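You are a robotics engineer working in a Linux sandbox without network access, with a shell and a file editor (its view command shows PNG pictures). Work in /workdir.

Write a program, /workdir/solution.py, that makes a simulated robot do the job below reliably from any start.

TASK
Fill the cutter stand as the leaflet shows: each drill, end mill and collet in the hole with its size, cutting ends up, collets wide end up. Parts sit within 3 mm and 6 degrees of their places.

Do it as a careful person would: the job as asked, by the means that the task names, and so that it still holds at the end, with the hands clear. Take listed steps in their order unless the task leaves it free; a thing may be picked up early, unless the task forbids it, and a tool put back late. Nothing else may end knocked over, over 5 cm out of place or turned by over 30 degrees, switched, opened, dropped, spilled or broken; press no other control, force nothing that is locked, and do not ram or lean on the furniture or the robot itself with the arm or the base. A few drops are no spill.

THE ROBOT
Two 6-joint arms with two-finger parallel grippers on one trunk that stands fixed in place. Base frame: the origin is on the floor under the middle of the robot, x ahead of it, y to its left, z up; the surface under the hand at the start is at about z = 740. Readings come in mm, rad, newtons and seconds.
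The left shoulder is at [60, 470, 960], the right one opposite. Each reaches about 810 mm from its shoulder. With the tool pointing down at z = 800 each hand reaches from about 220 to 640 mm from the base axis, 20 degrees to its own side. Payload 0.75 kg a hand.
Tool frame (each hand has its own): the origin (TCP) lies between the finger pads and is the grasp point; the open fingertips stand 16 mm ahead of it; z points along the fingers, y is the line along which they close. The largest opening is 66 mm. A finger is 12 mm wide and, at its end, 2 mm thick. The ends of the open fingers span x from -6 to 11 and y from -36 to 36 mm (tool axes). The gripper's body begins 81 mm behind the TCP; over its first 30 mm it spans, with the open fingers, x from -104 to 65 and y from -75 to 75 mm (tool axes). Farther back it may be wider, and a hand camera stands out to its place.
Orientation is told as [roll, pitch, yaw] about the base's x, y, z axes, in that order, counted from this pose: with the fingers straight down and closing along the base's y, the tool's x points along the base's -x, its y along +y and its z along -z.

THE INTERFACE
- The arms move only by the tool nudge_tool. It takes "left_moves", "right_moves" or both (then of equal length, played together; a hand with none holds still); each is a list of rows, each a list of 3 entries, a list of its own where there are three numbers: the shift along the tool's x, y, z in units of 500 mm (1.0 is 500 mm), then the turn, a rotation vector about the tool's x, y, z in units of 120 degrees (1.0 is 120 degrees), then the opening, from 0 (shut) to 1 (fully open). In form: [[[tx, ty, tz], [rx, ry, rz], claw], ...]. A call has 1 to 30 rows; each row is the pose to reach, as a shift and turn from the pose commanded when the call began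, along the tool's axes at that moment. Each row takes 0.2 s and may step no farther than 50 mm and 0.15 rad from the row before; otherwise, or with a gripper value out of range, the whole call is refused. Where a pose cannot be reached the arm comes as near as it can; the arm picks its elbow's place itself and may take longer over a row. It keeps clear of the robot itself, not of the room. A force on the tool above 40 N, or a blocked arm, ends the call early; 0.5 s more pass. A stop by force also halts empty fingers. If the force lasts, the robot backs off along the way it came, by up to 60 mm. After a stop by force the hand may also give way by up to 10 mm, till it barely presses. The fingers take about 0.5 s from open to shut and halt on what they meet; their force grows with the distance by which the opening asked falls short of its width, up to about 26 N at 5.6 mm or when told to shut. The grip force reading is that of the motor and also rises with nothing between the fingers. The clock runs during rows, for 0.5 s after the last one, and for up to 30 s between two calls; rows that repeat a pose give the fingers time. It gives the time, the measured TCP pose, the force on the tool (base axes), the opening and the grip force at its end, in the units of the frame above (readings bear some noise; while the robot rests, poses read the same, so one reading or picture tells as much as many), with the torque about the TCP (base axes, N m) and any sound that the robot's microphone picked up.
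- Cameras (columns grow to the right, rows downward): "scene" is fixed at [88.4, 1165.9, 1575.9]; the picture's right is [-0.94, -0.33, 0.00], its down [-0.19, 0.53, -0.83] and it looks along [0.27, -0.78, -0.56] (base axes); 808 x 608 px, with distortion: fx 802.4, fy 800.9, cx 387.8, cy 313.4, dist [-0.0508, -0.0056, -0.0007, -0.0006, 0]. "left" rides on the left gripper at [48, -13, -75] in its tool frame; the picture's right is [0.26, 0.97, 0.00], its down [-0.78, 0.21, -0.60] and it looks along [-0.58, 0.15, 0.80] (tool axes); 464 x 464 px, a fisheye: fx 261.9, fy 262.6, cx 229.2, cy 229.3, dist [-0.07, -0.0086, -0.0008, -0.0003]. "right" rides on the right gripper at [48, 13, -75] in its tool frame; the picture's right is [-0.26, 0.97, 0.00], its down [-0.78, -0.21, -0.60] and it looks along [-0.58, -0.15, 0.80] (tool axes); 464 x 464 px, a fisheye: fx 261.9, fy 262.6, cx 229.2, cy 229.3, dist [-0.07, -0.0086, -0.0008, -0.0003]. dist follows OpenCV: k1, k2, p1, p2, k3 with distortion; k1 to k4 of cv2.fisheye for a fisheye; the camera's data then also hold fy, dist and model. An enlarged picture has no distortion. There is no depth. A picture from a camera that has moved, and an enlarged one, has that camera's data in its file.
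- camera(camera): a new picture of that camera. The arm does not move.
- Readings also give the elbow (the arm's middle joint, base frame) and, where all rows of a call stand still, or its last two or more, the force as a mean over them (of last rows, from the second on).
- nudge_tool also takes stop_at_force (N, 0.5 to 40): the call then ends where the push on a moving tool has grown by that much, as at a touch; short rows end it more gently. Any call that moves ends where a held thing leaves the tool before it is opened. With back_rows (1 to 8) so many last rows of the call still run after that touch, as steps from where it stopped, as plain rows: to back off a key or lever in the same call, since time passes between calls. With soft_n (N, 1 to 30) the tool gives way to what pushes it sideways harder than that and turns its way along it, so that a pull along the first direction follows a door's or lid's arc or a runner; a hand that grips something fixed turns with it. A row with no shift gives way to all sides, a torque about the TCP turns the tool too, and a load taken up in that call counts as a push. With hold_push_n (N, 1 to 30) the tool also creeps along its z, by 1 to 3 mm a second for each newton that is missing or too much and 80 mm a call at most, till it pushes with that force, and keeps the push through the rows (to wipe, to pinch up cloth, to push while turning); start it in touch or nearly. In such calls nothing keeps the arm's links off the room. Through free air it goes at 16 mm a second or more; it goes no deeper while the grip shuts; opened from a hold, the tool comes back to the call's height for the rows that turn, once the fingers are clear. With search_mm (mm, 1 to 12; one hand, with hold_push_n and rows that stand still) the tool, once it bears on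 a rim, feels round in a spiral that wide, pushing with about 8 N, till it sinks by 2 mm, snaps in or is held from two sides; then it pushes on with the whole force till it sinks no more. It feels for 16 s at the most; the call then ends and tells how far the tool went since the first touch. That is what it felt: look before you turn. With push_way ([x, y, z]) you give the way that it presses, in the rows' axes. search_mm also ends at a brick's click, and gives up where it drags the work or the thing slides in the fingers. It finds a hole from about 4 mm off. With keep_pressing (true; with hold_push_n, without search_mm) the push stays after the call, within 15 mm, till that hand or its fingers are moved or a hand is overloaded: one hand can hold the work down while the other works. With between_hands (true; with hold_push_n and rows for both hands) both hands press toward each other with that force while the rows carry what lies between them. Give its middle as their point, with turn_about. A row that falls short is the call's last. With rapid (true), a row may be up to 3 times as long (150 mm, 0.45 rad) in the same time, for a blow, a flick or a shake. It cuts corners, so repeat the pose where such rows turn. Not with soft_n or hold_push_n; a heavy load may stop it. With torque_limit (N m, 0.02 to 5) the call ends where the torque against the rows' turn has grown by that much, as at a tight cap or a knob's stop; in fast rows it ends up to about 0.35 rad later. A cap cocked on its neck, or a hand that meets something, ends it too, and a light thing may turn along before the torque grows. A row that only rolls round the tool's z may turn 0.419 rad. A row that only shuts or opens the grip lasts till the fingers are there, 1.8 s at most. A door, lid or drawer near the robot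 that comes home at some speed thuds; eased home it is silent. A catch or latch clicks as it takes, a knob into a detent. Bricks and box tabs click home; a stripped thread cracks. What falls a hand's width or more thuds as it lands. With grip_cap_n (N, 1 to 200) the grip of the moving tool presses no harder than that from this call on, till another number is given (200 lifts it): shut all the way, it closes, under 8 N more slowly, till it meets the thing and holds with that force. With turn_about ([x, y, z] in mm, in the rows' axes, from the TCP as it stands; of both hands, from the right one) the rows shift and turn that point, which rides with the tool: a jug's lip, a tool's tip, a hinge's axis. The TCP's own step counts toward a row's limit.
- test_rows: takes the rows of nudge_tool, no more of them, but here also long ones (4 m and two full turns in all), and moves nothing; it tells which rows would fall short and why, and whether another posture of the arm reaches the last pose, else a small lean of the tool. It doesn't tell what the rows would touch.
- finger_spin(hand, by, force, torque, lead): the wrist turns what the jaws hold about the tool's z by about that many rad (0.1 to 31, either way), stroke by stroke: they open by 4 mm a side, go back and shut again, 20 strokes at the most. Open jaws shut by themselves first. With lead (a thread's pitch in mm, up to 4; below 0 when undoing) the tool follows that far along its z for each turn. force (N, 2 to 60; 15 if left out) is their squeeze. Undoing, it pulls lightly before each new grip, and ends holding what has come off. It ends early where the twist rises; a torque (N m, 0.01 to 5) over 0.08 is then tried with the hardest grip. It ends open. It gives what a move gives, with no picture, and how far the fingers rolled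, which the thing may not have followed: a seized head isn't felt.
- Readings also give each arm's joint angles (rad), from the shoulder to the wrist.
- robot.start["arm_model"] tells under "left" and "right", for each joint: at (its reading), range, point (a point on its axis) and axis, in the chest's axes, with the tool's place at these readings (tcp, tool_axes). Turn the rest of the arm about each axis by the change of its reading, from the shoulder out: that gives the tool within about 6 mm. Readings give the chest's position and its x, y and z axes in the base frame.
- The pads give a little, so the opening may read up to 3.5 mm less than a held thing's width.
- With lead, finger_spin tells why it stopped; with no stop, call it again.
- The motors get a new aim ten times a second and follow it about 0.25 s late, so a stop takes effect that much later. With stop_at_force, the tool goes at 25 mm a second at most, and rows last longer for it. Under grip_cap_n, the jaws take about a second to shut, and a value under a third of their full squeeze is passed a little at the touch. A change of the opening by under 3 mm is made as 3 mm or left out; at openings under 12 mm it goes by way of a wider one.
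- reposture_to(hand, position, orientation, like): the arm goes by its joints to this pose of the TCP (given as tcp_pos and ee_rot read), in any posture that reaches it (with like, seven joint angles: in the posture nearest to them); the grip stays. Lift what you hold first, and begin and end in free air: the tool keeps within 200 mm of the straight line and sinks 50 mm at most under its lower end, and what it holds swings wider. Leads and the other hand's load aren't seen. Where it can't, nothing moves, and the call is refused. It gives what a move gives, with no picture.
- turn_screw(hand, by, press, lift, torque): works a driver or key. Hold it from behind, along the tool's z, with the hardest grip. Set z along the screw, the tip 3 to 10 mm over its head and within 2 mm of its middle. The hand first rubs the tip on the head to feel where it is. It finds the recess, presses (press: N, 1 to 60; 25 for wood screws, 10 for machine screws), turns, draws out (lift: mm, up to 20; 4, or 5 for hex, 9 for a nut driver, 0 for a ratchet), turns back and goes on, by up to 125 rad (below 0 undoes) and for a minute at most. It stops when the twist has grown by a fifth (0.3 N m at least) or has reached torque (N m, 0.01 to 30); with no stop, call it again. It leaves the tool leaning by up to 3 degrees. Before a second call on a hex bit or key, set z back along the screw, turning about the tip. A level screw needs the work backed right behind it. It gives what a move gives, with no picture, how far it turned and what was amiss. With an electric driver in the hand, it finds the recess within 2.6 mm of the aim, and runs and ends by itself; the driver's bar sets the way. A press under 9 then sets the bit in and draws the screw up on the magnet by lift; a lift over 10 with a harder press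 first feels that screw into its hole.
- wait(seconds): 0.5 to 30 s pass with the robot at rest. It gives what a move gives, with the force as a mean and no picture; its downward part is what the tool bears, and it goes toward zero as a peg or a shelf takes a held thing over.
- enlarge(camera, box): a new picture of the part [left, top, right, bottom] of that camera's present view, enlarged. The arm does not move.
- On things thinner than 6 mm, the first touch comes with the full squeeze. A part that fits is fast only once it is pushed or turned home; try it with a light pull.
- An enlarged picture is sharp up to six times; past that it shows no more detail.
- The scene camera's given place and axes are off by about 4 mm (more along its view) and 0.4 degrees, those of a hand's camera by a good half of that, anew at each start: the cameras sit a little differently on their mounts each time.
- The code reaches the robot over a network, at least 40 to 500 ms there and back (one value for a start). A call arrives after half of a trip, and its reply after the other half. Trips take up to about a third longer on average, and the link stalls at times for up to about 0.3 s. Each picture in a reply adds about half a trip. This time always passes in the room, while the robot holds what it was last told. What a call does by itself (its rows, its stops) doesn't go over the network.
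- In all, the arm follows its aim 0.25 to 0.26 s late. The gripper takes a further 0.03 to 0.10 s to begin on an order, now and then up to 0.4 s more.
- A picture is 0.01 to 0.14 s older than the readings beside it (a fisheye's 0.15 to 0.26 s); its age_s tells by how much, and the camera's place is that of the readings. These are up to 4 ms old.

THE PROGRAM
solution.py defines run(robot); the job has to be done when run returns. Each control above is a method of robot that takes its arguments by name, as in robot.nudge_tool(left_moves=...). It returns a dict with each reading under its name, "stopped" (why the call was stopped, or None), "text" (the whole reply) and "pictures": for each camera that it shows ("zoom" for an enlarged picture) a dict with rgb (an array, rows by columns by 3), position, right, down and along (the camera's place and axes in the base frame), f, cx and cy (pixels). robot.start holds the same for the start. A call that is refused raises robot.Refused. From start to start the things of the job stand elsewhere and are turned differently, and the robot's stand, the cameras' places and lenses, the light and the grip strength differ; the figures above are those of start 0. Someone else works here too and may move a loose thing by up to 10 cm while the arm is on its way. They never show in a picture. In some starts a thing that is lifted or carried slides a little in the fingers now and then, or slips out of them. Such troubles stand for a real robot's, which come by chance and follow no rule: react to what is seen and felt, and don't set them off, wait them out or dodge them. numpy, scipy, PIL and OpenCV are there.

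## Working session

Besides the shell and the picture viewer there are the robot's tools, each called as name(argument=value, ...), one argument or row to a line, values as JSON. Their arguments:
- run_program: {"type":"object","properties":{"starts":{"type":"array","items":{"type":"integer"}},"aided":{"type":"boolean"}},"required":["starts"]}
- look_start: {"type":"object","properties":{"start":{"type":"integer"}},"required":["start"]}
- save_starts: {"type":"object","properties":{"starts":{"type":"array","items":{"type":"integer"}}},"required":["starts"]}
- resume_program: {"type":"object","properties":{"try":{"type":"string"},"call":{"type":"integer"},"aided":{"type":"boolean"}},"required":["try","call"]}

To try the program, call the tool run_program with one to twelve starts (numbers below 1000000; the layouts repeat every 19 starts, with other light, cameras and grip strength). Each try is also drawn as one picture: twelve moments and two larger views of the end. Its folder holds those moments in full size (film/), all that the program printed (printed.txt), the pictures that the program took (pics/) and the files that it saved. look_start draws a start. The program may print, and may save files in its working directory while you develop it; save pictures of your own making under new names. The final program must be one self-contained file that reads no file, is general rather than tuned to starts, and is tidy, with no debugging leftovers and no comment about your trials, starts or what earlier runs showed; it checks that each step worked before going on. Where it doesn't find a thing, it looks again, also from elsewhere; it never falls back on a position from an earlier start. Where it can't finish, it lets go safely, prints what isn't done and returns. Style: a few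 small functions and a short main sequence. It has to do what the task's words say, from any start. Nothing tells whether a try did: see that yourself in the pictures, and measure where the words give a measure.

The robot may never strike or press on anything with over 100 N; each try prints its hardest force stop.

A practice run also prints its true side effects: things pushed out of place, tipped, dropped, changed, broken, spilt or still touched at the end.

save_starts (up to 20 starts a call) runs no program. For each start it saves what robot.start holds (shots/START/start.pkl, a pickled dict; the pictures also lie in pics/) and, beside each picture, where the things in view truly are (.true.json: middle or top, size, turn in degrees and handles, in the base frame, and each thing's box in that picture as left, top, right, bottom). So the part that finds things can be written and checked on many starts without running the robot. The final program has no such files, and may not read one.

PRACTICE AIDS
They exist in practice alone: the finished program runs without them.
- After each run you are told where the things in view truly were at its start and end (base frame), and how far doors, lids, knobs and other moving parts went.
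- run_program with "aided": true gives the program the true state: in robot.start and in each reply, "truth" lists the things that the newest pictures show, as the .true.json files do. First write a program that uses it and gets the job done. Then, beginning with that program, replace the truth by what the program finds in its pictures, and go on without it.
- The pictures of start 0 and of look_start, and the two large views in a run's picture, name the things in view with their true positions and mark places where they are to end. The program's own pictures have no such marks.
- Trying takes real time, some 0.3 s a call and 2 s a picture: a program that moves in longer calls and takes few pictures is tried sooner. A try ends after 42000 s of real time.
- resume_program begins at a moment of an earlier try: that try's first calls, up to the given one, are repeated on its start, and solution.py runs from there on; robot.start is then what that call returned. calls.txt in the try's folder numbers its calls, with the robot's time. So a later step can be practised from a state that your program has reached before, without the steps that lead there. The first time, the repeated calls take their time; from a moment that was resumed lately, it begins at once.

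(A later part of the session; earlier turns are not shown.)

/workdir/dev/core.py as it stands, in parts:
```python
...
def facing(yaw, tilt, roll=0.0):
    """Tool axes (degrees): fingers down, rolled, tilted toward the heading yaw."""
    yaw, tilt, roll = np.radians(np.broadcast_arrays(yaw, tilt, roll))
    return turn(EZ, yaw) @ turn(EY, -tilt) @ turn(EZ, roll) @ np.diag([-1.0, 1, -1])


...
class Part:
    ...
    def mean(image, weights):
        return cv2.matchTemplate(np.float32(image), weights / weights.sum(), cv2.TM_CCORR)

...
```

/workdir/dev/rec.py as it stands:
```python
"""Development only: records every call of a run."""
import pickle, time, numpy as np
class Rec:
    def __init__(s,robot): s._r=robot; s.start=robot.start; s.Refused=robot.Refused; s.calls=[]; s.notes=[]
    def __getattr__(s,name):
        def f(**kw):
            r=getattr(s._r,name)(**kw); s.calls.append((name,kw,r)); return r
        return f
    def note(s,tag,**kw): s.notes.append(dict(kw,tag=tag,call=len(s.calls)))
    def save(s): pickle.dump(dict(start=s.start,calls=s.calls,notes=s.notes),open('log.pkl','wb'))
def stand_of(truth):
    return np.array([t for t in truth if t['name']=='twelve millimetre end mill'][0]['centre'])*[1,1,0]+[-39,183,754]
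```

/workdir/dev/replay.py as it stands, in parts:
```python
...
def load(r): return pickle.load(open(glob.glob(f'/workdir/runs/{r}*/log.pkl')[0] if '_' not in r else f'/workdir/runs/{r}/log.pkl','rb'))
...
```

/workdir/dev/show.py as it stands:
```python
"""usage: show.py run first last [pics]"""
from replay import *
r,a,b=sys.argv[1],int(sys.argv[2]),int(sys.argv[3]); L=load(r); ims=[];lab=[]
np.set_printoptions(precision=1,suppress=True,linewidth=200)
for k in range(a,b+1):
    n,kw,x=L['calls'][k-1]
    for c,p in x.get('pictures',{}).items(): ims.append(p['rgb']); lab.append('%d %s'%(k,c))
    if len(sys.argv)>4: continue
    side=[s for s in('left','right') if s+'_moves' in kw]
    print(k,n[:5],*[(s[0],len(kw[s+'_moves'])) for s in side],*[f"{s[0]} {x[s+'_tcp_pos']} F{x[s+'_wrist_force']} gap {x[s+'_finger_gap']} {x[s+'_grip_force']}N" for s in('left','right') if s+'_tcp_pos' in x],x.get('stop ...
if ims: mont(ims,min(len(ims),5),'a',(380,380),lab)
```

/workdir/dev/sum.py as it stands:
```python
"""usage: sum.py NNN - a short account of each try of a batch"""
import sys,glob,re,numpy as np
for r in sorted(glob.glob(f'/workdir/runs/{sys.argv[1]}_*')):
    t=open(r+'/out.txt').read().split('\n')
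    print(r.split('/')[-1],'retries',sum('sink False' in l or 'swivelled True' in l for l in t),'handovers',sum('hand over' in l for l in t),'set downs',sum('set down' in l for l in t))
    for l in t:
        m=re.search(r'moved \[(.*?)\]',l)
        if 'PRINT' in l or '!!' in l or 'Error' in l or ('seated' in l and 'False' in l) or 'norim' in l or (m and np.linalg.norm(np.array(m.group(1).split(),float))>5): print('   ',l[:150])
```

run_program(
  starts=[142,143,144,145,146,147,148,149,150,151,152,153],
  aided=true,
)

```text
start 142: the program ran to its end; ended at 1683 s after 710 calls; force stops 0; side effects: none; picture: runs/041_start142/film.png
truly, at the start (base frame, mm): six millimetre collet middle [280.0, -310.0, 771.0], turned -90.0 degrees; eight millimetre collet middle [345.0, -245.0, 771.0], turned -90.0 degrees; ten millimetre collet middle [280.0, -180.0, 771.0], turned -90.0 degrees; twelve millimetre collet middle [539.0, -259.0, 771.0], turned -30.0 degrees; fourteen millimetre collet middle [325.0, -138.0, 771.0], turned -109.0 degrees; sixteen millimetre collet middle [267.0, -120.0, 771.0], turned 153.0 degrees; six millimetre end mill middle [448.0, -193.0, 770.0], turned -90.0 degrees; eight millimetre end mill middle [448.0, -353.0, 772.0], turned -90.0 degrees; ten millimetre end mill middle [448.0, -273.0, 773.0], turned -90.0 degrees; twelve millimetre end mill middle [448.0, -153.0, 774.0], turned -90.0 degrees; fourteen millimetre end mill middle [448.0, -313.0, 776.0], turned -90.0 degrees; sixteen millimetre end mill middle [448.0, -233.0, 777.0], turned -90.0 degrees; six millimetre jobber drill middle [364.0, 383.0, 770.0], turned -90.0 degrees; seven millimetre jobber drill middle [369.0, 243.0, 771.0], turned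 -90.0 degrees; eight millimetre jobber drill middle [372.0, 313.0, 772.0], turned -90.0 degrees; nine millimetre jobber drill middle [374.0, 418.0, 772.0], turned -90.0 degrees
truly, at the end (base frame, mm): six millimetre collet middle [367.0, 135.0, 779.0], turned -59.0 degrees; eight millimetre collet middle [367.0, 93.0, 779.0], turned -70.0 degrees; ten millimetre collet middle [367.0, 51.0, 779.0], turned 0.0 degrees; twelve millimetre collet middle [367.0, 9.0, 779.0], turned -1.0 degrees; fourteen millimetre collet middle [367.0, -33.0, 779.0], turned -59.0 degrees; sixteen millimetre collet middle [367.0, -75.0, 779.0], turned -91.0 degrees; six millimetre end mill middle [417.0, 135.0, 798.0], turned 161.0 degrees; eight millimetre end mill middle [417.0, 93.0, 801.0], turned 169.0 degrees; ten millimetre end mill middle [417.0, 51.0, 806.0], turned 144.0 degrees; twelve millimetre end mill middle [417.0, 9.0, 811.0], turned 116.0 degrees; fourteen millimetre end mill middle [417.0, -33.0, 813.0], turned -91.0 degrees; sixteen millimetre end mill middle [417.0, -75.0, 816.0], turned -109.0 degrees; six millimetre jobber drill middle [467.0, 141.0, 820.0], turned -91.0 degrees; seven millimetre jobber drill middle [467.0, 104.0, 828.0], turned -102.0 degrees; eight millimetre jobber drill middle [467.0, 67.0, 832.0], turned -106.0 degrees; nine millimetre jobber drill middle [467.0, 30.0, 836.0], turned -90.0 degrees
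Trouble: the 14 mm end mill is not where it was
Trouble: the 16 mm collet is not where it was
All parts stand in their holes.

start 143: the program ran to its end; ended at 1596 s after 690 calls; force stops 0; side effects: none; picture: runs/041_start143/film.png
truly, at the start (base frame, mm): six millimetre collet middle [405.0, -353.0, 771.0], turned 82.0 degrees; eight millimetre collet middle [445.0, -245.0, 771.0], turned -90.0 degrees; ten millimetre collet middle [402.0, -96.0, 771.0], turned -157.0 degrees; twelve millimetre collet middle [352.0, -285.0, 771.0], turned -156.0 degrees; fourteen millimetre collet middle [383.0, -46.0, 771.0], turned -104.0 degrees; sixteen millimetre collet middle [631.0, -263.0, 771.0], turned 158.0 degrees; six millimetre end mill middle [548.0, -193.0, 770.0], turned -90.0 degrees; eight millimetre end mill middle [548.0, -353.0, 772.0], turned -90.0 degrees; ten millimetre end mill middle [548.0, -273.0, 773.0], turned -90.0 degrees; twelve millimetre end mill middle [548.0, -153.0, 774.0], turned -90.0 degrees; fourteen millimetre end mill middle [548.0, -313.0, 776.0], turned -90.0 degrees; sixteen millimetre end mill middle [548.0, -233.0, 777.0], turned -90.0 degrees; six millimetre jobber drill middle [464.0, 383.0, 770.0], turned -90.0 degrees; seven millimetre jobber drill middle [469.0, 243.0, 771.0], turned -90.0 degrees; eight millimetre jobber drill middle [472.0, 313.0, 772.0], turned -90.0 degrees; nine millimetre jobber drill middle [474.0, 418.0, 772.0], turned -90.0 degrees
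truly, at the end (base frame, mm): six millimetre collet middle [467.0, 135.0, 779.0], turned 143.0 degrees; eight millimetre collet middle [467.0, 93.0, 779.0], turned -20.0 degrees; ten millimetre collet middle [467.0, 51.0, 779.0], turned -115.0 degrees; twelve millimetre collet middle [467.0, 9.0, 779.0], turned -126.0 degrees; fourteen millimetre collet middle [467.0, -33.0, 779.0], turned -94.0 degrees; sixteen millimetre collet middle [467.0, -75.0, 779.0], turned -171.0 degrees; six millimetre end mill middle [517.0, 135.0, 798.0], turned 160.0 degrees; eight millimetre end mill middle [517.0, 93.0, 801.0], turned -12.0 degrees; ten millimetre end mill middle [517.0, 51.0, 806.0], turned -9.0 degrees; twelve millimetre end mill middle [517.0, 9.0, 811.0], turned -39.0 degrees; fourteen millimetre end mill middle [517.0, -33.0, 813.0], turned 15.0 degrees; sixteen millimetre end mill middle [517.0, -75.0, 816.0], turned 109.0 degrees; six millimetre jobber drill middle [567.0, 141.0, 820.0], turned -92.0 degrees; seven millimetre jobber drill middle [567.0, 104.0, 828.0], turned -96.0 degrees; eight millimetre jobber drill middle [567.0, 67.0, 832.0], turned -102.0 degrees; nine millimetre jobber drill middle [567.0, 30.0, 836.0], turned -105.0 degrees
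All parts stand in their holes.

start 144: the program ran to its end; ended at 1707 s after 755 calls; force stops 0; side effects: none; picture: runs/041_start144/film.png
truly, at the start (base frame, mm): six millimetre collet middle [336.0, -311.0, 771.0], turned 88.0 degrees; eight millimetre collet middle [593.0, -246.0, 771.0], turned 177.0 degrees; ten millimetre collet middle [399.0, -83.0, 771.0], turned -76.0 degrees; twelve millimetre collet middle [395.0, -260.0, 771.0], turned -90.0 degrees; fourteen millimetre collet middle [588.0, -179.0, 771.0], turned 108.0 degrees; sixteen millimetre collet middle [330.0, -195.0, 771.0], turned -90.0 degrees; six millimetre end mill middle [498.0, -143.0, 770.0], turned -90.0 degrees; eight millimetre end mill middle [498.0, -303.0, 772.0], turned -90.0 degrees; ten millimetre end mill middle [498.0, -223.0, 773.0], turned -90.0 degrees; twelve millimetre end mill middle [498.0, -103.0, 774.0], turned -90.0 degrees; fourteen millimetre end mill middle [498.0, -263.0, 776.0], turned -90.0 degrees; sixteen millimetre end mill middle [498.0, -183.0, 777.0], turned -90.0 degrees; six millimetre jobber drill middle [414.0, 433.0, 770.0], turned -90.0 degrees; seven millimetre jobber drill middle [419.0, 293.0, 771.0], turned -90.0 degrees; eight millimetre jobber drill middle [422.0, 363.0, 772.0], turned -90.0 degrees; nine millimetre jobber drill middle [424.0, 468.0, 772.0], turned -90.0 degrees
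truly, at the end (base frame, mm): six millimetre collet middle [417.0, 185.0, 779.0], turned 139.0 degrees; eight millimetre collet middle [417.0, 143.0, 779.0], turned -148.0 degrees; ten millimetre collet middle [417.0, 101.0, 779.0], turned -30.0 degrees; twelve millimetre collet middle [417.0, 59.0, 779.0], turned -55.0 degrees; fourteen millimetre collet middle [417.0, 17.0, 779.0], turned 127.0 degrees; sixteen millimetre collet middle [417.0, -26.0, 779.0], turned -75.0 degrees; six millimetre end mill middle [467.0, 185.0, 798.0], turned 171.0 degrees; eight millimetre end mill middle [467.0, 143.0, 801.0], turned -14.0 degrees; ten millimetre end mill middle [467.0, 101.0, 806.0], turned 127.0 degrees; twelve millimetre end mill middle [467.0, 59.0, 811.0], turned 143.0 degrees; fourteen millimetre end mill middle [467.0, 17.0, 813.0], turned -108.0 degrees; sixteen millimetre end mill middle [467.0, -25.0, 816.0], turned 166.0 degrees; six millimetre jobber drill middle [517.0, 191.0, 820.0], turned -90.0 degrees; seven millimetre jobber drill middle [517.0, 154.0, 828.0], turned -96.0 degrees; eight millimetre jobber drill middle [517.0, 117.0, 832.0], turned -100.0 degrees; nine millimetre jobber drill middle [517.0, 80.0, 836.0], turned -90.0 degrees
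Trouble: the left arm stopped: stopped in row 6 (left hand): the held thing left the tool; the commanded pose is now the measured one
Trouble: the left arm stopped: stopped in row 18 (left hand): the held thing left the tool; the commanded pose is now the measured one
Trouble: the left arm stopped: stopped in row 7 (left hand): the held thing left the tool; the commanded pose is now the measured one
Trouble: the 8 mm collet is not where it was
All parts stand in their holes.

start 145: the program ran to its end; ended at 1638 s after 707 calls; force stops 0; side effects: none; picture: runs/041_start145/film.png
truly, at the start (base frame, mm): six millimetre collet middle [303.0, -243.0, 771.0], turned -80.0 degrees; eight millimetre collet middle [395.0, -145.0, 771.0], turned -90.0 degrees; ten millimetre collet middle [575.0, -117.0, 771.0], turned -143.0 degrees; twelve millimetre collet middle [395.0, -210.0, 771.0], turned -90.0 degrees; fourteen millimetre collet middle [321.0, 96.0, 771.0], turned 148.0 degrees; sixteen millimetre collet middle [330.0, -145.0, 771.0], turned -90.0 degrees; six millimetre end mill middle [498.0, -93.0, 770.0], turned -90.0 degrees; eight millimetre end mill middle [498.0, -253.0, 772.0], turned -90.0 degrees; ten millimetre end mill middle [498.0, -173.0, 773.0], turned -90.0 degrees; twelve millimetre end mill middle [498.0, -53.0, 774.0], turned -90.0 degrees; fourteen millimetre end mill middle [498.0, -213.0, 776.0], turned -90.0 degrees; sixteen millimetre end mill middle [498.0, -133.0, 777.0], turned -90.0 degrees; six millimetre jobber drill middle [414.0, 483.0, 770.0], turned -90.0 degrees; seven millimetre jobber drill middle [419.0, 343.0, 771.0], turned -90.0 degrees; eight millimetre jobber drill middle [422.0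, 413.0, 772.0], turned -90.0 degrees; nine millimetre jobber drill middle [424.0, 518.0, 772.0], turned -90.0 degrees
truly, at the end (base frame, mm): six millimetre collet middle [417.0, 235.0, 779.0], turned -59.0 degrees; eight millimetre collet middle [417.0, 193.0, 779.0], turned -6.0 degrees; ten millimetre collet middle [417.0, 151.0, 779.0], turned -94.0 degrees; twelve millimetre collet middle [417.0, 109.0, 779.0], turned -60.0 degrees; fourteen millimetre collet middle [417.0, 67.0, 779.0], turned 168.0 degrees; sixteen millimetre collet middle [417.0, 25.0, 779.0], turned -34.0 degrees; six millimetre end mill middle [467.0, 235.0, 798.0], turned -8.0 degrees; eight millimetre end mill middle [467.0, 193.0, 801.0], turned -2.0 degrees; ten millimetre end mill middle [467.0, 151.0, 806.0], turned 157.0 degrees; twelve millimetre end mill middle [467.0, 109.0, 811.0], turned 127.0 degrees; fourteen millimetre end mill middle [467.0, 67.0, 813.0], turned 134.0 degrees; sixteen millimetre end mill middle [467.0, 25.0, 816.0], turned -28.0 degrees; six millimetre jobber drill middle [517.0, 241.0, 820.0], turned -91.0 degrees; seven millimetre jobber drill middle [517.0, 204.0, 828.0], turned -97.0 degrees; eight millimetre jobber drill middle [517.0, 167.0, 832.0], turned -102.0 degrees; nine millimetre jobber drill middle [517.0, 130.0, 836.0], turned -91.0 degrees
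All parts stand in their holes.

start 146: the program ran to its end; ended at 1627 s after 676 calls; force stops 0; side effects: none; picture: runs/041_start146/film.png
truly, at the start (base frame, mm): six millimetre collet middle [330.0, -210.0, 771.0], turned -90.0 degrees; eight millimetre collet middle [424.0, -158.0, 771.0], turned -90.0 degrees; ten millimetre collet middle [367.0, -138.0, 771.0], turned 48.0 degrees; twelve millimetre collet middle [427.0, -219.0, 771.0], turned -95.0 degrees; fourteen millimetre collet middle [426.0, -63.0, 771.0], turned 75.0 degrees; sixteen millimetre collet middle [326.0, -259.0, 771.0], turned -61.0 degrees; six millimetre end mill middle [498.0, -93.0, 770.0], turned -90.0 degrees; eight millimetre end mill middle [498.0, -253.0, 772.0], turned -90.0 degrees; ten millimetre end mill middle [498.0, -173.0, 773.0], turned -90.0 degrees; twelve millimetre end mill middle [498.0, -53.0, 774.0], turned -90.0 degrees; fourteen millimetre end mill middle [498.0, -213.0, 776.0], turned -90.0 degrees; sixteen millimetre end mill middle [498.0, -133.0, 777.0], turned -90.0 degrees; six millimetre jobber drill middle [414.0, 483.0, 770.0], turned -90.0 degrees; seven millimetre jobber drill middle [419.0, 343.0, 771.0], turned -90.0 degrees; eight millimetre jobber drill middle [422.0, 413.0, 772.0], turned -90.0 degrees; nine millimetre jobber drill middle [424.0, 518.0, 772.0], turned -90.0 degrees
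truly, at the end (base frame, mm): six millimetre collet middle [418.0, 236.0, 779.0], turned -40.0 degrees; eight millimetre collet middle [418.0, 193.0, 779.0], turned -34.0 degrees; ten millimetre collet middle [418.0, 152.0, 779.0], turned 108.0 degrees; twelve millimetre collet middle [418.0, 109.0, 779.0], turned -80.0 degrees; fourteen millimetre collet middle [417.0, 68.0, 779.0], turned 115.0 degrees; sixteen millimetre collet middle [417.0, 25.0, 779.0], turned -41.0 degrees; eight millimetre end mill middle [468.0, 193.0, 801.0], turned -6.0 degrees; ten millimetre end mill middle [468.0, 151.0, 806.0], turned 156.0 degrees; twelve millimetre end mill middle [468.0, 109.0, 811.0], turned 107.0 degrees; fourteen millimetre end mill middle [467.0, 67.0, 813.0], turned -20.0 degrees; sixteen millimetre end mill middle [467.0, 25.0, 816.0], turned 120.0 degrees; six millimetre jobber drill middle [518.0, 241.0, 820.0], turned -90.0 degrees; seven millimetre jobber drill middle [518.0, 204.0, 828.0], turned -90.0 degrees; eight millimetre jobber drill middle [518.0, 167.0, 832.0], turned -100.0 degrees; nine millimetre jobber drill middle [517.0, 130.0, 836.0], turned -90.0 degrees; ten millimetre jobber drill middle [518.0, 93.0, 840.0], turned -89.0 degrees
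All parts stand in their holes.

start 147: the program ran to its end; ended at 1620 s after 707 calls; force stops 0; side effects: none; picture: runs/041_start147/film.png
truly, at the start (base frame, mm): six millimetre collet middle [430.0, -210.0, 771.0], turned -90.0 degrees; eight millimetre collet middle [495.0, -145.0, 771.0], turned -90.0 degrees; ten millimetre collet middle [437.0, 6.0, 771.0], turned -150.0 degrees; twelve millimetre collet middle [432.0, -258.0, 771.0], turned -54.0 degrees; fourteen millimetre collet middle [495.0, -80.0, 771.0], turned -90.0 degrees; sixteen millimetre collet middle [430.0, -145.0, 771.0], turned -90.0 degrees; six millimetre end mill middle [598.0, -93.0, 770.0], turned -90.0 degrees; eight millimetre end mill middle [598.0, -253.0, 772.0], turned -90.0 degrees; ten millimetre end mill middle [598.0, -173.0, 773.0], turned -90.0 degrees; twelve millimetre end mill middle [598.0, -53.0, 774.0], turned -90.0 degrees; fourteen millimetre end mill middle [598.0, -213.0, 776.0], turned -90.0 degrees; sixteen millimetre end mill middle [598.0, -133.0, 777.0], turned -90.0 degrees; six millimetre jobber drill middle [514.0, 483.0, 770.0], turned -90.0 degrees; seven millimetre jobber drill middle [519.0, 343.0, 771.0], turned -90.0 degrees; eight millimetre jobber drill middle [522.0, 413.0, 772.0], turned -90.0 degrees; nine millimetre jobber drill middle [524.0, 518.0, 772.0], turned -90.0 degrees
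truly, at the end (base frame, mm): six millimetre collet middle [517.0, 235.0, 779.0], turned -32.0 degrees; eight millimetre collet middle [517.0, 193.0, 779.0], turned -70.0 degrees; ten millimetre collet middle [517.0, 151.0, 779.0], turned -130.0 degrees; twelve millimetre collet middle [517.0, 109.0, 779.0], turned -24.0 degrees; fourteen millimetre collet middle [518.0, 67.0, 779.0], turned -15.0 degrees; sixteen millimetre collet middle [517.0, 25.0, 779.0], turned -80.0 degrees; six millimetre end mill middle [567.0, 235.0, 798.0], turned 11.0 degrees; eight millimetre end mill middle [567.0, 193.0, 801.0], turned -17.0 degrees; ten millimetre end mill middle [567.0, 151.0, 806.0], turned -33.0 degrees; twelve millimetre end mill middle [567.0, 109.0, 811.0], turned -65.0 degrees; fourteen millimetre end mill middle [567.0, 67.0, 813.0], turned -24.0 degrees; sixteen millimetre end mill middle [567.0, 25.0, 816.0], turned -9.0 degrees; six millimetre jobber drill middle [617.0, 241.0, 820.0], turned -92.0 degrees; seven millimetre jobber drill middle [617.0, 204.0, 828.0], turned -90.0 degrees; eight millimetre jobber drill middle [617.0, 167.0, 832.0], turned -93.0 degrees; nine millimetre jobber drill middle [617.0, 130.0, 836.0], turned -90.0 degrees
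Trouble: the fingers shut to 5.1 mm on the 8 mm end mill
All parts stand in their holes.

start 148: the program ran to its end; ended at 1539 s after 680 calls; force stops 0; side effects: none; picture: runs/041_start148/film.png
truly, at the start (base frame, mm): six millimetre collet middle [300.0, -251.0, 771.0], turned 35.0 degrees; eight millimetre collet middle [362.0, -261.0, 771.0], turned 17.0 degrees; ten millimetre collet middle [432.0, -144.0, 771.0], turned -44.0 degrees; twelve millimetre collet middle [403.0, -311.0, 771.0], turned -173.0 degrees; fourteen millimetre collet middle [356.0, -4.0, 771.0], turned -17.0 degrees; sixteen millimetre collet middle [302.0, -189.0, 771.0], turned -23.0 degrees; six millimetre end mill middle [498.0, -143.0, 770.0], turned -90.0 degrees; eight millimetre end mill middle [498.0, -303.0, 772.0], turned -90.0 degrees; ten millimetre end mill middle [498.0, -223.0, 773.0], turned -90.0 degrees; twelve millimetre end mill middle [498.0, -103.0, 774.0], turned -90.0 degrees; fourteen millimetre end mill middle [498.0, -263.0, 776.0], turned -90.0 degrees; sixteen millimetre end mill middle [498.0, -183.0, 777.0], turned -90.0 degrees; six millimetre jobber drill middle [414.0, 433.0, 770.0], turned -90.0 degrees; seven millimetre jobber drill middle [419.0, 293.0, 771.0], turned -90.0 degrees; eight millimetre jobber drill middle [422.0, 363.0, 772.0], turned -90.0 degrees; nine millimetre jobber drill middle [424.0, 468.0, 772.0], turned -90.0 degrees
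truly, at the end (base frame, mm): six millimetre collet middle [417.0, 185.0, 779.0], turned 96.0 degrees; eight millimetre collet middle [417.0, 143.0, 779.0], turned 86.0 degrees; ten millimetre collet middle [417.0, 101.0, 779.0], turned -29.0 degrees; twelve millimetre collet middle [417.0, 59.0, 779.0], turned -133.0 degrees; fourteen millimetre collet middle [417.0, 17.0, 779.0], turned 13.0 degrees; sixteen millimetre collet middle [417.0, -25.0, 779.0], turned -13.0 degrees; six millimetre end mill middle [467.0, 185.0, 798.0], turned 149.0 degrees; eight millimetre end mill middle [467.0, 143.0, 801.0], turned 162.0 degrees; ten millimetre end mill middle [467.0, 101.0, 806.0], turned 121.0 degrees; twelve millimetre end mill middle [467.0, 59.0, 811.0], turned 81.0 degrees; fourteen millimetre end mill middle [467.0, 17.0, 813.0], turned -118.0 degrees; sixteen millimetre end mill middle [467.0, -25.0, 816.0], turned 89.0 degrees; six millimetre jobber drill middle [517.0, 191.0, 820.0], turned -91.0 degrees; seven millimetre jobber drill middle [517.0, 154.0, 828.0], turned -98.0 degrees; eight millimetre jobber drill middle [517.0, 117.0, 832.0], turned -103.0 degrees; nine millimetre jobber drill middle [517.0, 80.0, 836.0], turned -93.0 degrees
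All parts stand in their holes.

start 149: the program ran to its end; ended at 1611 s after 702 calls; force stops 0; side effects: none; picture: runs/041_start149/film.png
truly, at the start (base frame, mm): six millimetre collet middle [417.0, -273.0, 771.0], turned 106.0 degrees; eight millimetre collet middle [459.0, -360.0, 771.0], turned -69.0 degrees; ten millimetre collet middle [380.0, -180.0, 771.0], turned -90.0 degrees; twelve millimetre collet middle [361.0, -136.0, 771.0], turned -76.0 degrees; fourteen millimetre collet middle [385.0, -42.0, 771.0], turned -133.0 degrees; sixteen millimetre collet middle [473.0, -281.0, 771.0], turned -176.0 degrees; six millimetre end mill middle [548.0, -193.0, 770.0], turned -90.0 degrees; eight millimetre end mill middle [548.0, -353.0, 772.0], turned -90.0 degrees; ten millimetre end mill middle [548.0, -273.0, 773.0], turned -90.0 degrees; twelve millimetre end mill middle [548.0, -153.0, 774.0], turned -90.0 degrees; fourteen millimetre end mill middle [548.0, -313.0, 776.0], turned -90.0 degrees; sixteen millimetre end mill middle [548.0, -233.0, 777.0], turned -90.0 degrees; six millimetre jobber drill middle [464.0, 383.0, 770.0], turned -90.0 degrees; seven millimetre jobber drill middle [469.0, 243.0, 771.0], turned -90.0 degrees; eight millimetre jobber drill middle [472.0, 313.0, 772.0], turned -90.0 degrees; nine millimetre jobber drill middle [474.0, 418.0, 772.0], turned -90.0 degrees
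truly, at the end (base frame, mm): six millimetre collet middle [468.0, 135.0, 779.0], turned -174.0 degrees; eight millimetre collet middle [468.0, 93.0, 779.0], turned -135.0 degrees; ten millimetre collet middle [467.0, 51.0, 779.0], turned -20.0 degrees; twelve millimetre collet middle [467.0, 9.0, 779.0], turned -24.0 degrees; fourteen millimetre collet middle [468.0, -33.0, 779.0], turned -123.0 degrees; sixteen millimetre collet middle [467.0, -75.0, 779.0], turned -136.0 degrees; six millimetre end mill middle [518.0, 135.0, 798.0], turned -136.0 degrees; eight millimetre end mill middle [518.0, 93.0, 801.0], turned -10.0 degrees; ten millimetre end mill middle [518.0, 51.0, 806.0], turned 136.0 degrees; twelve millimetre end mill middle [517.0, 9.0, 811.0], turned 94.0 degrees; fourteen millimetre end mill middle [517.0, -33.0, 813.0], turned 120.0 degrees; sixteen millimetre end mill middle [517.0, -75.0, 816.0], turned 110.0 degrees; six millimetre jobber drill middle [568.0, 141.0, 820.0], turned -90.0 degrees; seven millimetre jobber drill middle [568.0, 104.0, 828.0], turned -98.0 degrees; eight millimetre jobber drill middle [568.0, 67.0, 832.0], turned -103.0 degrees; nine millimetre jobber drill middle [568.0, 30.0, 836.0], turned -102.0 degrees
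Trouble: the right arm stopped: stopped in row 12 (right hand): the held thing left the tool; the commanded pose is now the measured one
All parts stand in their holes.

start 150: the program ran to its end; ended at 1767 s after 686 calls; force stops 0; side effects: none; picture: runs/041_start150/film.png
truly, at the start (base frame, mm): six millimetre collet middle [330.0, -360.0, 771.0], turned -90.0 degrees; eight millimetre collet middle [377.0, -404.0, 771.0], turned -103.0 degrees; ten millimetre collet middle [348.0, -159.0, 771.0], turned 85.0 degrees; twelve millimetre collet middle [300.0, -300.0, 771.0], turned 136.0 degrees; fourteen millimetre collet middle [585.0, -262.0, 771.0], turned 45.0 degrees; sixteen millimetre collet middle [302.0, -221.0, 771.0], turned -108.0 degrees; six millimetre end mill middle [498.0, -243.0, 770.0], turned -90.0 degrees; eight millimetre end mill middle [498.0, -403.0, 772.0], turned -90.0 degrees; ten millimetre end mill middle [498.0, -323.0, 773.0], turned -90.0 degrees; twelve millimetre end mill middle [498.0, -203.0, 774.0], turned -90.0 degrees; fourteen millimetre end mill middle [498.0, -363.0, 776.0], turned -90.0 degrees; sixteen millimetre end mill middle [498.0, -283.0, 777.0], turned -90.0 degrees; six millimetre jobber drill middle [414.0, 333.0, 770.0], turned -90.0 degrees; seven millimetre jobber drill middle [419.0, 193.0, 771.0], turned -90.0 degrees; eight millimetre jobber drill middle [422.0, 263.0, 772.0], turned -90.0 degrees; nine millimetre jobber drill middle [424.0, 368.0, 772.0], turned -90.0 degrees
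truly, at the end (base frame, mm): six millimetre collet middle [418.0, 85.0, 779.0], turned -21.0 degrees; eight millimetre collet middle [418.0, 42.0, 779.0], turned -54.0 degrees; ten millimetre collet middle [418.0, 0.0, 779.0], turned 95.0 degrees; twelve millimetre collet middle [418.0, -42.0, 779.0], turned 176.0 degrees; fourteen millimetre collet middle [417.0, -84.0, 779.0], turned 74.0 degrees; sixteen millimetre collet middle [417.0, -126.0, 779.0], turned -16.0 degrees; six millimetre end mill middle [468.0, 84.0, 798.0], turned -5.0 degrees; eight millimetre end mill middle [468.0, 42.0, 801.0], turned -15.0 degrees; ten millimetre end mill middle [468.0, 0.0, 806.0], turned 136.0 degrees; twelve millimetre end mill middle [468.0, -42.0, 811.0], turned 122.0 degrees; fourteen millimetre end mill middle [468.0, -84.0, 813.0], turned -110.0 degrees; sixteen millimetre end mill middle [467.0, -126.0, 816.0], turned -109.0 degrees; six millimetre jobber drill middle [518.0, 90.0, 820.0], turned -91.0 degrees; seven millimetre jobber drill middle [518.0, 53.0, 828.0], turned -95.0 degrees; eight millimetre jobber drill middle [518.0, 16.0, 832.0], turned -109.0 degrees; nine millimetre jobber drill middle [518.0, -21.0, 836.0], turned -110.0 degrees
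Trouble: the right arm cannot take that way
Trouble: the 16 mm collet is not where it was
All parts stand in their holes.

start 151: the program ran to its end; ended at 1644 s after 727 calls; force stops 0; side effects: none; picture: runs/041_start151/film.png
truly, at the start (base frame, mm): six millimetre collet middle [380.0, -260.0, 771.0], turned -90.0 degrees; eight millimetre collet middle [637.0, -228.0, 771.0], turned 142.0 degrees; ten millimetre collet middle [390.0, 10.0, 771.0], turned -165.0 degrees; twelve millimetre collet middle [473.0, -257.0, 771.0], turned -176.0 degrees; fourteen millimetre collet middle [472.0, -129.0, 771.0], turned -80.0 degrees; sixteen millimetre collet middle [380.0, -195.0, 771.0], turned -90.0 degrees; six millimetre end mill middle [548.0, -143.0, 770.0], turned -90.0 degrees; eight millimetre end mill middle [548.0, -303.0, 772.0], turned -90.0 degrees; ten millimetre end mill middle [548.0, -223.0, 773.0], turned -90.0 degrees; twelve millimetre end mill middle [548.0, -103.0, 774.0], turned -90.0 degrees; fourteen millimetre end mill middle [548.0, -263.0, 776.0], turned -90.0 degrees; sixteen millimetre end mill middle [548.0, -183.0, 777.0], turned -90.0 degrees; six millimetre jobber drill middle [465.0, 433.0, 770.0], turned -90.0 degrees; seven millimetre jobber drill middle [469.0, 293.0, 771.0], turned -90.0 degrees; eight millimetre jobber drill middle [472.0, 363.0, 772.0], turned -90.0 degrees; nine millimetre jobber drill middle [474.0, 468.0, 772.0], turned -90.0 degrees
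truly, at the end (base frame, mm): six millimetre collet middle [467.0, 185.0, 779.0], turned -60.0 degrees; eight millimetre collet middle [467.0, 143.0, 779.0], turned 171.0 degrees; ten millimetre collet middle [468.0, 101.0, 779.0], turned -155.0 degrees; twelve millimetre collet middle [467.0, 59.0, 779.0], turned -164.0 degrees; fourteen millimetre collet middle [467.0, 17.0, 779.0], turned -69.0 degrees; sixteen millimetre collet middle [467.0, -25.0, 779.0], turned -70.0 degrees; eight millimetre end mill middle [518.0, 143.0, 801.0], turned -5.0 degrees; ten millimetre end mill middle [518.0, 101.0, 806.0], turned 55.0 degrees; twelve millimetre end mill middle [517.0, 59.0, 811.0], turned 95.0 degrees; fourteen millimetre end mill middle [517.0, 17.0, 813.0], turned 97.0 degrees; sixteen millimetre end mill middle [517.0, -25.0, 816.0], turned -7.0 degrees; six millimetre jobber drill middle [567.0, 191.0, 820.0], turned -90.0 degrees; seven millimetre jobber drill middle [567.0, 154.0, 828.0], turned -90.0 degrees; eight millimetre jobber drill middle [567.0, 117.0, 832.0], turned -95.0 degrees; nine millimetre jobber drill middle [567.0, 80.0, 836.0], turned -97.0 degrees; ten millimetre jobber drill middle [567.0, 43.0, 840.0], turned -66.0 degrees
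Trouble: the left arm stopped: stopped in row 11 (left hand): the held thing left the tool; the commanded pose is now the measured one
Trouble: the left arm stopped: stopped in row 7 (left hand): the held thing left the tool; the commanded pose is now the measured one
All parts stand in their holes.

start 152: the program ran to its end; ended at 1524 s after 685 calls; force stops 0; side effects: none; picture: runs/041_start152/film.png
truly, at the start (base frame, mm): six millimetre collet middle [366.0, -21.0, 771.0], turned -143.0 degrees; eight millimetre collet middle [634.0, -175.0, 771.0], turned -105.0 degrees; ten millimetre collet middle [380.0, -80.0, 771.0], turned -90.0 degrees; twelve millimetre collet middle [388.0, -257.0, 771.0], turned -177.0 degrees; fourteen millimetre collet middle [487.0, -93.0, 771.0], turned 131.0 degrees; sixteen millimetre collet middle [380.0, -145.0, 771.0], turned -90.0 degrees; six millimetre end mill middle [548.0, -93.0, 770.0], turned -90.0 degrees; eight millimetre end mill middle [548.0, -253.0, 772.0], turned -90.0 degrees; ten millimetre end mill middle [548.0, -173.0, 773.0], turned -90.0 degrees; twelve millimetre end mill middle [548.0, -53.0, 774.0], turned -90.0 degrees; fourteen millimetre end mill middle [548.0, -213.0, 776.0], turned -90.0 degrees; sixteen millimetre end mill middle [548.0, -133.0, 777.0], turned -90.0 degrees; six millimetre jobber drill middle [464.0, 483.0, 770.0], turned -90.0 degrees; seven millimetre jobber drill middle [469.0, 343.0, 771.0], turned -90.0 degrees; eight millimetre jobber drill middle [472.0, 413.0, 772.0], turned -90.0 degrees; nine millimetre jobber drill middle [474.0, 518.0, 772.0], turned -90.0 degrees
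truly, at the end (base frame, mm): six millimetre collet middle [467.0, 235.0, 779.0], turned -123.0 degrees; eight millimetre collet middle [467.0, 193.0, 779.0], turned -85.0 degrees; ten millimetre collet middle [467.0, 151.0, 779.0], turned -50.0 degrees; twelve millimetre collet middle [467.0, 109.0, 779.0], turned -137.0 degrees; fourteen millimetre collet middle [467.0, 67.0, 779.0], turned 145.0 degrees; sixteen millimetre collet middle [467.0, 25.0, 779.0], turned -70.0 degrees; six millimetre end mill middle [517.0, 235.0, 798.0], turned 159.0 degrees; eight millimetre end mill middle [517.0, 193.0, 801.0], turned 5.0 degrees; ten millimetre end mill middle [517.0, 151.0, 806.0], turned 56.0 degrees; twelve millimetre end mill middle [517.0, 109.0, 811.0], turned 4.0 degrees; fourteen millimetre end mill middle [517.0, 67.0, 813.0], turned -14.0 degrees; sixteen millimetre end mill middle [517.0, 25.0, 816.0], turned -19.0 degrees; six millimetre jobber drill middle [567.0, 241.0, 820.0], turned -90.0 degrees; seven millimetre jobber drill middle [567.0, 204.0, 828.0], turned -90.0 degrees; eight millimetre jobber drill middle [567.0, 167.0, 832.0], turned -96.0 degrees; nine millimetre jobber drill middle [567.0, 130.0, 836.0], turned -90.0 degrees
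All parts stand in their holes.

start 153: the program ran to its end; ended at 1407 s after 664 calls; force stops 0; side effects: none; picture: runs/041_start153/film.png
truly, at the start (base frame, mm): six millimetre collet middle [301.0, -327.0, 771.0], turned 175.0 degrees; eight millimetre collet middle [395.0, -245.0, 771.0], turned -90.0 degrees; ten millimetre collet middle [577.0, -218.0, 771.0], turned -22.0 degrees; twelve millimetre collet middle [576.0, -279.0, 771.0], turned -174.0 degrees; fourteen millimetre collet middle [349.0, -23.0, 771.0], turned 0.0 degrees; sixteen millimetre collet middle [330.0, -245.0, 771.0], turned -90.0 degrees; six millimetre end mill middle [498.0, -193.0, 770.0], turned -90.0 degrees; eight millimetre end mill middle [498.0, -353.0, 772.0], turned -90.0 degrees; ten millimetre end mill middle [498.0, -273.0, 773.0], turned -90.0 degrees; twelve millimetre end mill middle [498.0, -153.0, 774.0], turned -90.0 degrees; fourteen millimetre end mill middle [498.0, -313.0, 776.0], turned -90.0 degrees; sixteen millimetre end mill middle [498.0, -233.0, 777.0], turned -90.0 degrees; six millimetre jobber drill middle [414.0, 383.0, 770.0], turned -90.0 degrees; seven millimetre jobber drill middle [419.0, 243.0, 771.0], turned -90.0 degrees; eight millimetre jobber drill middle [422.0, 313.0, 772.0], turned -90.0 degrees; nine millimetre jobber drill middle [424.0, 418.0, 772.0], turned -90.0 degrees
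truly, at the end (base frame, mm): six millimetre collet middle [417.0, 135.0, 779.0], turned -95.0 degrees; eight millimetre collet middle [417.0, 93.0, 779.0], turned -70.0 degrees; ten millimetre collet middle [417.0, 52.0, 779.0], turned 8.0 degrees; twelve millimetre collet middle [417.0, 10.0, 779.0], turned -144.0 degrees; fourteen millimetre collet middle [417.0, -33.0, 779.0], turned -1.0 degrees; sixteen millimetre collet middle [417.0, -75.0, 779.0], turned -70.0 degrees; six millimetre end mill middle [467.0, 135.0, 798.0], turned -10.0 degrees; eight millimetre end mill middle [467.0, 93.0, 801.0], turned -4.0 degrees; ten millimetre end mill middle [467.0, 51.0, 806.0], turned -9.0 degrees; twelve millimetre end mill middle [467.0, 9.0, 811.0], turned -22.0 degrees; fourteen millimetre end mill middle [467.0, -33.0, 813.0], turned -100.0 degrees; sixteen millimetre end mill middle [467.0, -75.0, 816.0], turned -40.0 degrees; six millimetre jobber drill middle [517.0, 141.0, 820.0], turned -90.0 degrees; seven millimetre jobber drill middle [517.0, 104.0, 828.0], turned -96.0 degrees; eight millimetre jobber drill middle [517.0, 67.0, 832.0], turned -101.0 degrees; nine millimetre jobber drill middle [517.0, 30.0, 836.0], turned -95.0 degrees
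Trouble: the left arm stopped: stopped in row 7 (left hand): the held thing left the tool; the commanded pose is now the measured one
All parts stand in their holes.
```

```bash
cd /workdir; python3 dev/sum.py 041 | cut -c1-170
```

```text
041_start142 retries 2 handovers 4 set downs 1
    [320]   held r [0.5, 0.58, 0.58, 0.56, 0.61, 0.61] foot moved [ 1.3  0.9 -5. ] gap 15.4 err [-0.2 -0.1  0.6] dtilt 1
    [335] PRINT Trouble: the 14 mm end mill is not where it was
    [487]   held l [0.72, 'norim', 0.86, 0.78, 0.8] foot moved [ 2.2  1.3 -0.4] gap 7.0 err [ 0.4 -0.1  0.4] dtilt -2
    [677] PRINT Trouble: the 16 mm collet is not where it was
    [710] PRINT All parts stand in their holes.
041_start143 retries 0 handovers 6 set downs 2
    [690] PRINT All parts stand in their holes.
041_start144 retries 0 handovers 6 set downs 2
    [224]   !! stopped in row 6 (left hand): the held thing left the tool; the commanded pose is now the measured one
    [224] PRINT Trouble: the left arm stopped: stopped in row 6 (left hand): the held thing left the tool; the commanded pose is now the measured one
    [328]   !! stopped in row 18 (left hand): the held thing left the tool; the commanded pose is now the measured one
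    [328] PRINT Trouble: the left arm stopped: stopped in row 18 (left hand): the held thing left the tool; the commanded pose is now the measured one
    [553]   held l [0.65, 0.67, 0.66, 0.81, 0.74, 0.74] foot moved [-10.6  -0.6   5.8] gap 4.9 err [2.2 0.4 0.2] dtilt -2
    [590]   !! stopped in row 7 (left hand): the held thing left the tool; the commanded pose is now the measured one
    [590] PRINT Trouble: the left arm stopped: stopped in row 7 (left hand): the held thing left the tool; the commanded pose is now the measured one
    [626] PRINT Trouble: the 8 mm collet is not where it was
    [755] PRINT All parts stand in their holes.
041_start145 retries 0 handovers 6 set downs 3
    [522]   held l [0.64, 0.69, 0.69, 0.71, 0.72, 0.72] foot moved [ 2.9  1.7 -4.4] gap 4.8 err [-1.3 -1.   1.4] dtilt -2
    [707] PRINT All parts stand in their holes.
041_start146 retries 1 handovers 6 set downs 1
    [676] PRINT All parts stand in their holes.
041_start147 retries 0 handovers 6 set downs 3
    [207]   seated 6 mm drill False [0.62] err [0.4 0.  1. ] dtilt 0
    [443] PRINT Trouble: the fingers shut to 5.1 mm on the 8 mm end mill
    [707] PRINT All parts stand in their holes.
041_start148 retries 0 handovers 5 set downs 2
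    [680] PRINT All parts stand in their holes.
041_start149 retries 1 handovers 6 set downs 1
    [582]   !! stopped in row 12 (right hand): the held thing left the tool; the commanded pose is now the measured one
    [582] PRINT Trouble: the right arm stopped: stopped in row 12 (right hand): the held thing left the tool; the commanded pose is now the measured one
    [702] PRINT All parts stand in their holes.
041_start150 retries 4 handovers 5 set downs 0
    [251]   held r [0.77, 0.8, 0.81, 0.8, 0.82, 0.82] foot moved [ 3.3 -0.3 -4. ] gap 11.1
    [251] PRINT Trouble: the right arm cannot take that way
    [656] PRINT Trouble: the 16 mm collet is not where it was
    [686] PRINT All parts stand in their holes.
041_start151 retries 1 handovers 6 set downs 2
    [247]   !! stopped in row 11 (left hand): the held thing left the tool; the commanded pose is now the measured one
    [247] PRINT Trouble: the left arm stopped: stopped in row 11 (left hand): the held thing left the tool; the commanded pose is now the measured one
    [287]   !! stopped in row 7 (left hand): the held thing left the tool; the commanded pose is now the measured one
    [287] PRINT Trouble: the left arm stopped: stopped in row 7 (left hand): the held thing left the tool; the commanded pose is now the measured one
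    [727] PRINT All parts stand in their holes.
041_start152 retries 2 handovers 6 set downs 2
    [685] PRINT All parts stand in their holes.
041_start153 retries 2 handovers 5 set downs 1
    [218]   !! stopped in row 7 (left hand): the held thing left the tool; the commanded pose is now the measured one
    [218] PRINT Trouble: the left arm stopped: stopped in row 7 (left hand): the held thing left the tool; the commanded pose is now the measured one
    [664] PRINT All parts stand in their holes.
```

```bash
cd /workdir; ctx(){ awk -F'[][]' -v a=$2 -v b=$3 '$2>=a && $2<=b' runs/$1/out.txt | cut -c1-150; echo; }; ctx 041_start144 318 365; ctx 041_start147 432 470; ctx 041_start150 225 275; ctx 041_start144 535 562
```

```text
[323]   gap l 15.1
[328]   !! stopped in row 18 (left hand): the held thing left the tool; the commanded pose is now the measured one
[328] PRINT Trouble: the left arm stopped: stopped in row 18 (left hand): the held thing left the tool; the commanded pose is now the measured one
[330] look [-176.3  -27.8]
[337]   cutter 16 mm end mill [-185.3  -39.  -158.4 -103.1] True dL 0.7 dw -2.7 err [0.4 0.6 0. ] dtilt 0
[337] take l 16 mm end mill [-184.8  -40.2    8.  -149.2 -125.     8. ] 43/-0/11
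[341]   pre [0.7, 0.77] err [0.2 0.6 0.2] dtilt 0
[344]   gap l 15.1
[345]   hand over
[349]   held l [0.79, 0.76, 0.76] foot moved [ 1.8 -0.2  0.2] gap 15.1 err [ 0.4 -1.   0.5] dtilt 0
[355]   gap r 15.3
[365]   held r [0.52, 0.58, 0.58] foot moved [-0.4  0.9 -0.4] gap 15.3 err [ 0.3 -0.1 -0.5] dtilt 0

[432]   seated 10 mm end mill True [] err [0.4 0.  0.5] dtilt 0
[432] take r 8 mm end mill [   8.9 -383.2   17.5   71.9 -382.1   17.5] 30/-10/8
[438]   pre [0.54, 0.6] err [-2.5 -1.2  0.4] dtilt 0
[443] PRINT Trouble: the fingers shut to 5.1 mm on the 8 mm end mill
[445] look [  40.9 -381.8]
[451]   cutter 8 mm end mill [   7.6 -383.5   69.6 -384.1] True dL 0.1 dw -0.1 err [-1.3  0.5  0.5] dtilt 0
[452]   cutter 6 mm end mill [  10.1 -224.4   61.1 -225.2] True dL -1.6 dw 1.7 err [-1.  -0.3 -0. ] dtilt 0
[452] take r 8 mm end mill [   8.2 -383.7   17.5   71.2 -383.3   17.5] 32/-10/8
[456]   pre [0.66, 0.77] err [-1.5  1.   0.6] dtilt 0
[459]   gap r 6.8
[460]   hand over
[464]   held r [0.7, 0.7, 0.7] foot moved [ 0.1  0.3 -0.5] gap 6.8 err [ 0.1  0.  -0.5] dtilt -1
[470]   gap l 6.8

[225]   gap l 11.1
[226]   hand over
[231]   held l [0.88, 0.89, 0.89] foot moved [-0.8 -0.1  1.1] gap 11.1
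[237]   gap r 10.7
[251]   held r [0.77, 0.8, 0.81, 0.8, 0.82, 0.82] foot moved [ 3.3 -0.3 -4. ] gap 11.1
[251] PRINT Trouble: the right arm cannot take that way
[259]   held r [0.86, 0.87, 0.87] foot moved [ 1.5  0.1 -1.6] gap 11.1
[262]   sink True stirred [-0.7 -1.9 -7.6]
[263]   sink True  [ -0.8  -1.8 -11.8]
[264]   swivelled False [0.84] [ 0.1  0.3 -0.5 -1.   0. ]
[265]   sink True  [ -1.   -1.7 -29.4]
[269]   seated 12 mm drill True [0.81]
[269] take l 11 mm drill [-102.2  248.1   19.6   39.8  248.9   19.6] 70/36/5
[275]   pre [0.9, 0.87] err [-0.3  0.   0.5] dtilt 0

[538]   gap l 4.3
[553]   held l [0.65, 0.67, 0.66, 0.81, 0.74, 0.74] foot moved [-10.6  -0.6   5.8] gap 4.9 err [2.2 0.4 0.2] dtilt -2
[556]   sink True stirred [ 0.8 -0.5 -7.2]
[557]   sink True  [ -0.3   0.  -11.3]
[558]   swivelled False [0.66] [ 0.1 -0.  -0.1 -0.1 -0. ]
[559]   sink True  [  0.4  -0.3 -12.8]
```

```bash
cd /workdir/dev; cat > t84.py <<'EOF'
from replay import *
from rec import stand_of
from scipy.spatial.transform import Rotation as Ro
P=[]
for r in sorted(glob.glob('/workdir/runs/041_*')):
    L=pickle.load(open(r+'/log.pkl','rb')); S=stand_of(L['start']['truth']); last=L['start']; since={'left':0,'right':0}
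    for k,(n,kw,x) in enumerate(L['calls']):
        for s in('left','right'):
            if s+'_moves' in kw:
                if last[s+'_grip_force']>12 and last[s+'_finger_gap']>2 and kw[s+'_moves'][0][2]==0:
                    R=Ro.from_euler('xyz',last[s+'_ee_rot']).as_matrix()@facing(0,0)
                    for row in kw[s+'_moves']: P.append([*(last[s+'_tcp_pos']+R@np.array(row[0])*500-S),since[s],int(r[-3:]),k]); since[s]+=1
                else: since[s]=0
        if 'left_tcp_pos' in x: last=x
P=np.array(P); np.save('/tmp/P.npy',P); print(len(P))
for lo,hi in((0,15),(15,30),(30,45),(45,70),(70,1000)):
    Q=P[(P[:,3]>=lo)&(P[:,3]<hi)]; print(lo,hi,len(Q),'x<-140 %.3f x<-170 %.3f x<-200 %.3f'%tuple((Q[:,0]<t).mean() for t in(-140,-170,-200)),'z',np.percentile(Q[:,2],[10,50,90,99]))
EOF
python3 t84.py; awk -F'[][]' '$2>=300 && $2<=330' ../runs/041_start144/out.txt | cut -c1-150; python3 show.py 041_start144 322 329
```

```text
24591
0 15 4815 x<-140 0.081 x<-170 0.003 x<-200 0.000 z [ 43.41  71.06 176.54 225.36]
15 30 4748 x<-140 0.103 x<-170 0.035 x<-200 0.009 z [ 70.15 105.49 156.38 207.79]
30 45 4482 x<-140 0.035 x<-170 0.004 x<-200 0.000 z [ 51.46 131.4  245.79 343.92]
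45 70 5421 x<-140 0.012 x<-170 0.000 x<-200 0.000 z [ 45.45 112.98 171.46 238.53]
70 1000 5125 x<-140 0.000 x<-170 0.000 x<-200 0.000 z [ 78.36  97.99 118.22 157.39]
[302]   seated 10 mm drill True [0.76] err [0.4 0.  0. ] dtilt 0
[302] take r 16 mm end mill [  -7.7 -261.8   23.1   84.3 -263.4   23.1] 47/-0/8
[308]   pre [0.68, 0.78] err [0.1 0.9 0.1] dtilt 0
[311]   gap r 15.1
[312]   hand over
[317]   held r [0.87, 0.87, 0.87] foot moved [-0.6 -0.6  1.3] gap 15.1 err [-0.3 -0.3 -0.8] dtilt 1
[323]   gap l 15.1
[328]   !! stopped in row 18 (left hand): the held thing left the tool; the commanded pose is now the measured one
[328] PRINT Trouble: the left arm stopped: stopped in row 18 (left hand): the held thing left the tool; the commanded pose is now the measured one
[330] look [-176.3  -27.8]
322 nudge ('l', 10) l [337.9, 22.0, 939.6] F[-2.9, 2.6, 0.7] gap 29.0 0.0N r [339.5, 3.3, 895.1] F[-0.4, 0.7, -1.3] gap 15.1 33.4N  
323 nudge ('l', 4) l [339.1, 22.0, 940.9] F[-4.4, 2.0, 1.7] gap 15.1 32.8N r [338.6, 3.9, 895.3] F[-0.1, 0.3, -1.3] gap 15.1 33.5N  
324 nudge ('r', 4) l [339.2, 22.0, 940.9] F[-3.4, 1.7, 1.0] gap 15.1 32.8N r [339.0, 3.9, 895.2] F[0.7, 0.4, -3.2] gap 27.2 0.1N  
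325 nudge ('r', 15) l [339.3, 21.9, 940.9] F[-3.5, 1.4, 0.1] gap 15.1 32.5N r [345.1, -48.8, 910.0] F[1.4, 1.3, -2.5] gap 27.2 0.0N  
326 nudge ('r', 30) l [339.4, 21.8, 940.9] F[-2.3, 1.9, 1.0] gap 15.1 33.6N r [342.8, -402.1, 1026.4] F[0.8, 0.1, -3.4] gap 27.2 0.1N  
327 nudge ('r', 10) l [339.4, 21.7, 940.8] F[-0.6, 0.5, 0.0] gap 15.1 33.0N r [329.3, -469.4, 1050.6] F[-1.3, -0.7, -0.6] gap 27.2 0.0N  
328 nudge ('l', 30) l [296.8, 44.4, 877.4] F[-2.8, 3.5, -0.3] gap 0.0 25.9N r [329.5, -469.4, 1050.8] F[-1.6, 0.5, -0.3] gap 27.2 0.1N stopped in row 18 (left hand): the held thing left the tool; the commanded pose is now the measured one 
329 wait l [296.8, 44.3, 877.5] F[-2.2, 3.0, 1.1] gap 0.0 25.6N r [329.5, -469.4, 1050.8] F[-0.5, -0.5, -0.5] gap 27.2 0.0N  
```

```bash
cd /workdir; for f in runs/0{23,29,32,34,41}_*/out.txt; do awk -v f=$f '/take /{t=$0;c="pick";n=0} /hand over/{c="tomeet"} /  gap /{if(c=="tomeet")c="afterHO"} /sink/{c="insert"} /set down/{c="setdown"} /!!.*left the tool/{split(t,a," "); print substr(f,6,12),$1,"row",$6,c,a[4],a[6],a[7]; w=1} /look \[/{if(w){print "      at",$3,$4,$5; w=0}}' $f; done | paste - - | cut -c1-110
```

```text
023_start27/ [246] row 12 afterHO 12 drill [-104.1	      at [-112.2 -48.2] 
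029_start104 [229] row 11 pick 12 drill [-104.1	      at [-28.8 317.8] 
029_start46/ [257] row 9 pick 11 drill [-102.	      at [ 14.8 202.2]
029_start60/ [124] row 7 pick 9 drill [-98.5	      at [-35.5 386.4] 
029_start60/ [383] row 7 pick 12 end mill	      at [ 39.2 -184.7]
029_start60/ [663] row 10 pick 12 collet [	      at [ 81.3 -271.3]
029_start70/ [586] row 12 pick 10 collet [	      at [ -92.5 -268.6]
032_start109 [518] row 7 setdown 6 collet [-128.8	      at [-131.9 -335.5] 
032_start113 [539] row 11 pick 6 collet [-150.	      at [-149.9 -148.8] 
032_start121 [268] row 9 pick 10 drill [-99.6	      at [-23.6 166.3] 
032_start121 [283] row 9 pick 10 drill [-89.4	      at [-21.5 177.9] 
032_start126 [528] row 8 pick 6 collet [-155.7	      at [-157.5 -372.5] 
034_start136 [245] row 11 pick 11 drill [-102.2	      at [-29.3 247.9] 
041_start144 [224] row 6 pick 12 drill [-104.3	      at [-29.3 320.1] 
041_start144 [328] row 18 afterHO 16 end mill	      at [-176.3 -27.8] 
041_start144 [590] row 7 pick 6 collet [-120.	      at [-122.3 -58. ]
041_start149 [582] row 12 pick 8 collet [	      at [ -50.4 -389.9]
041_start151 [247] row 11 pick 11 drill [-102.	      at [-30.4 247.8] 
041_start151 [287] row 7 pick 10 drill [-100.4	      at [-15.4 168.9] 
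041_start153 [218] row 7 pick 12 drill [-104.3	      at [-30.2 317.5] 
```

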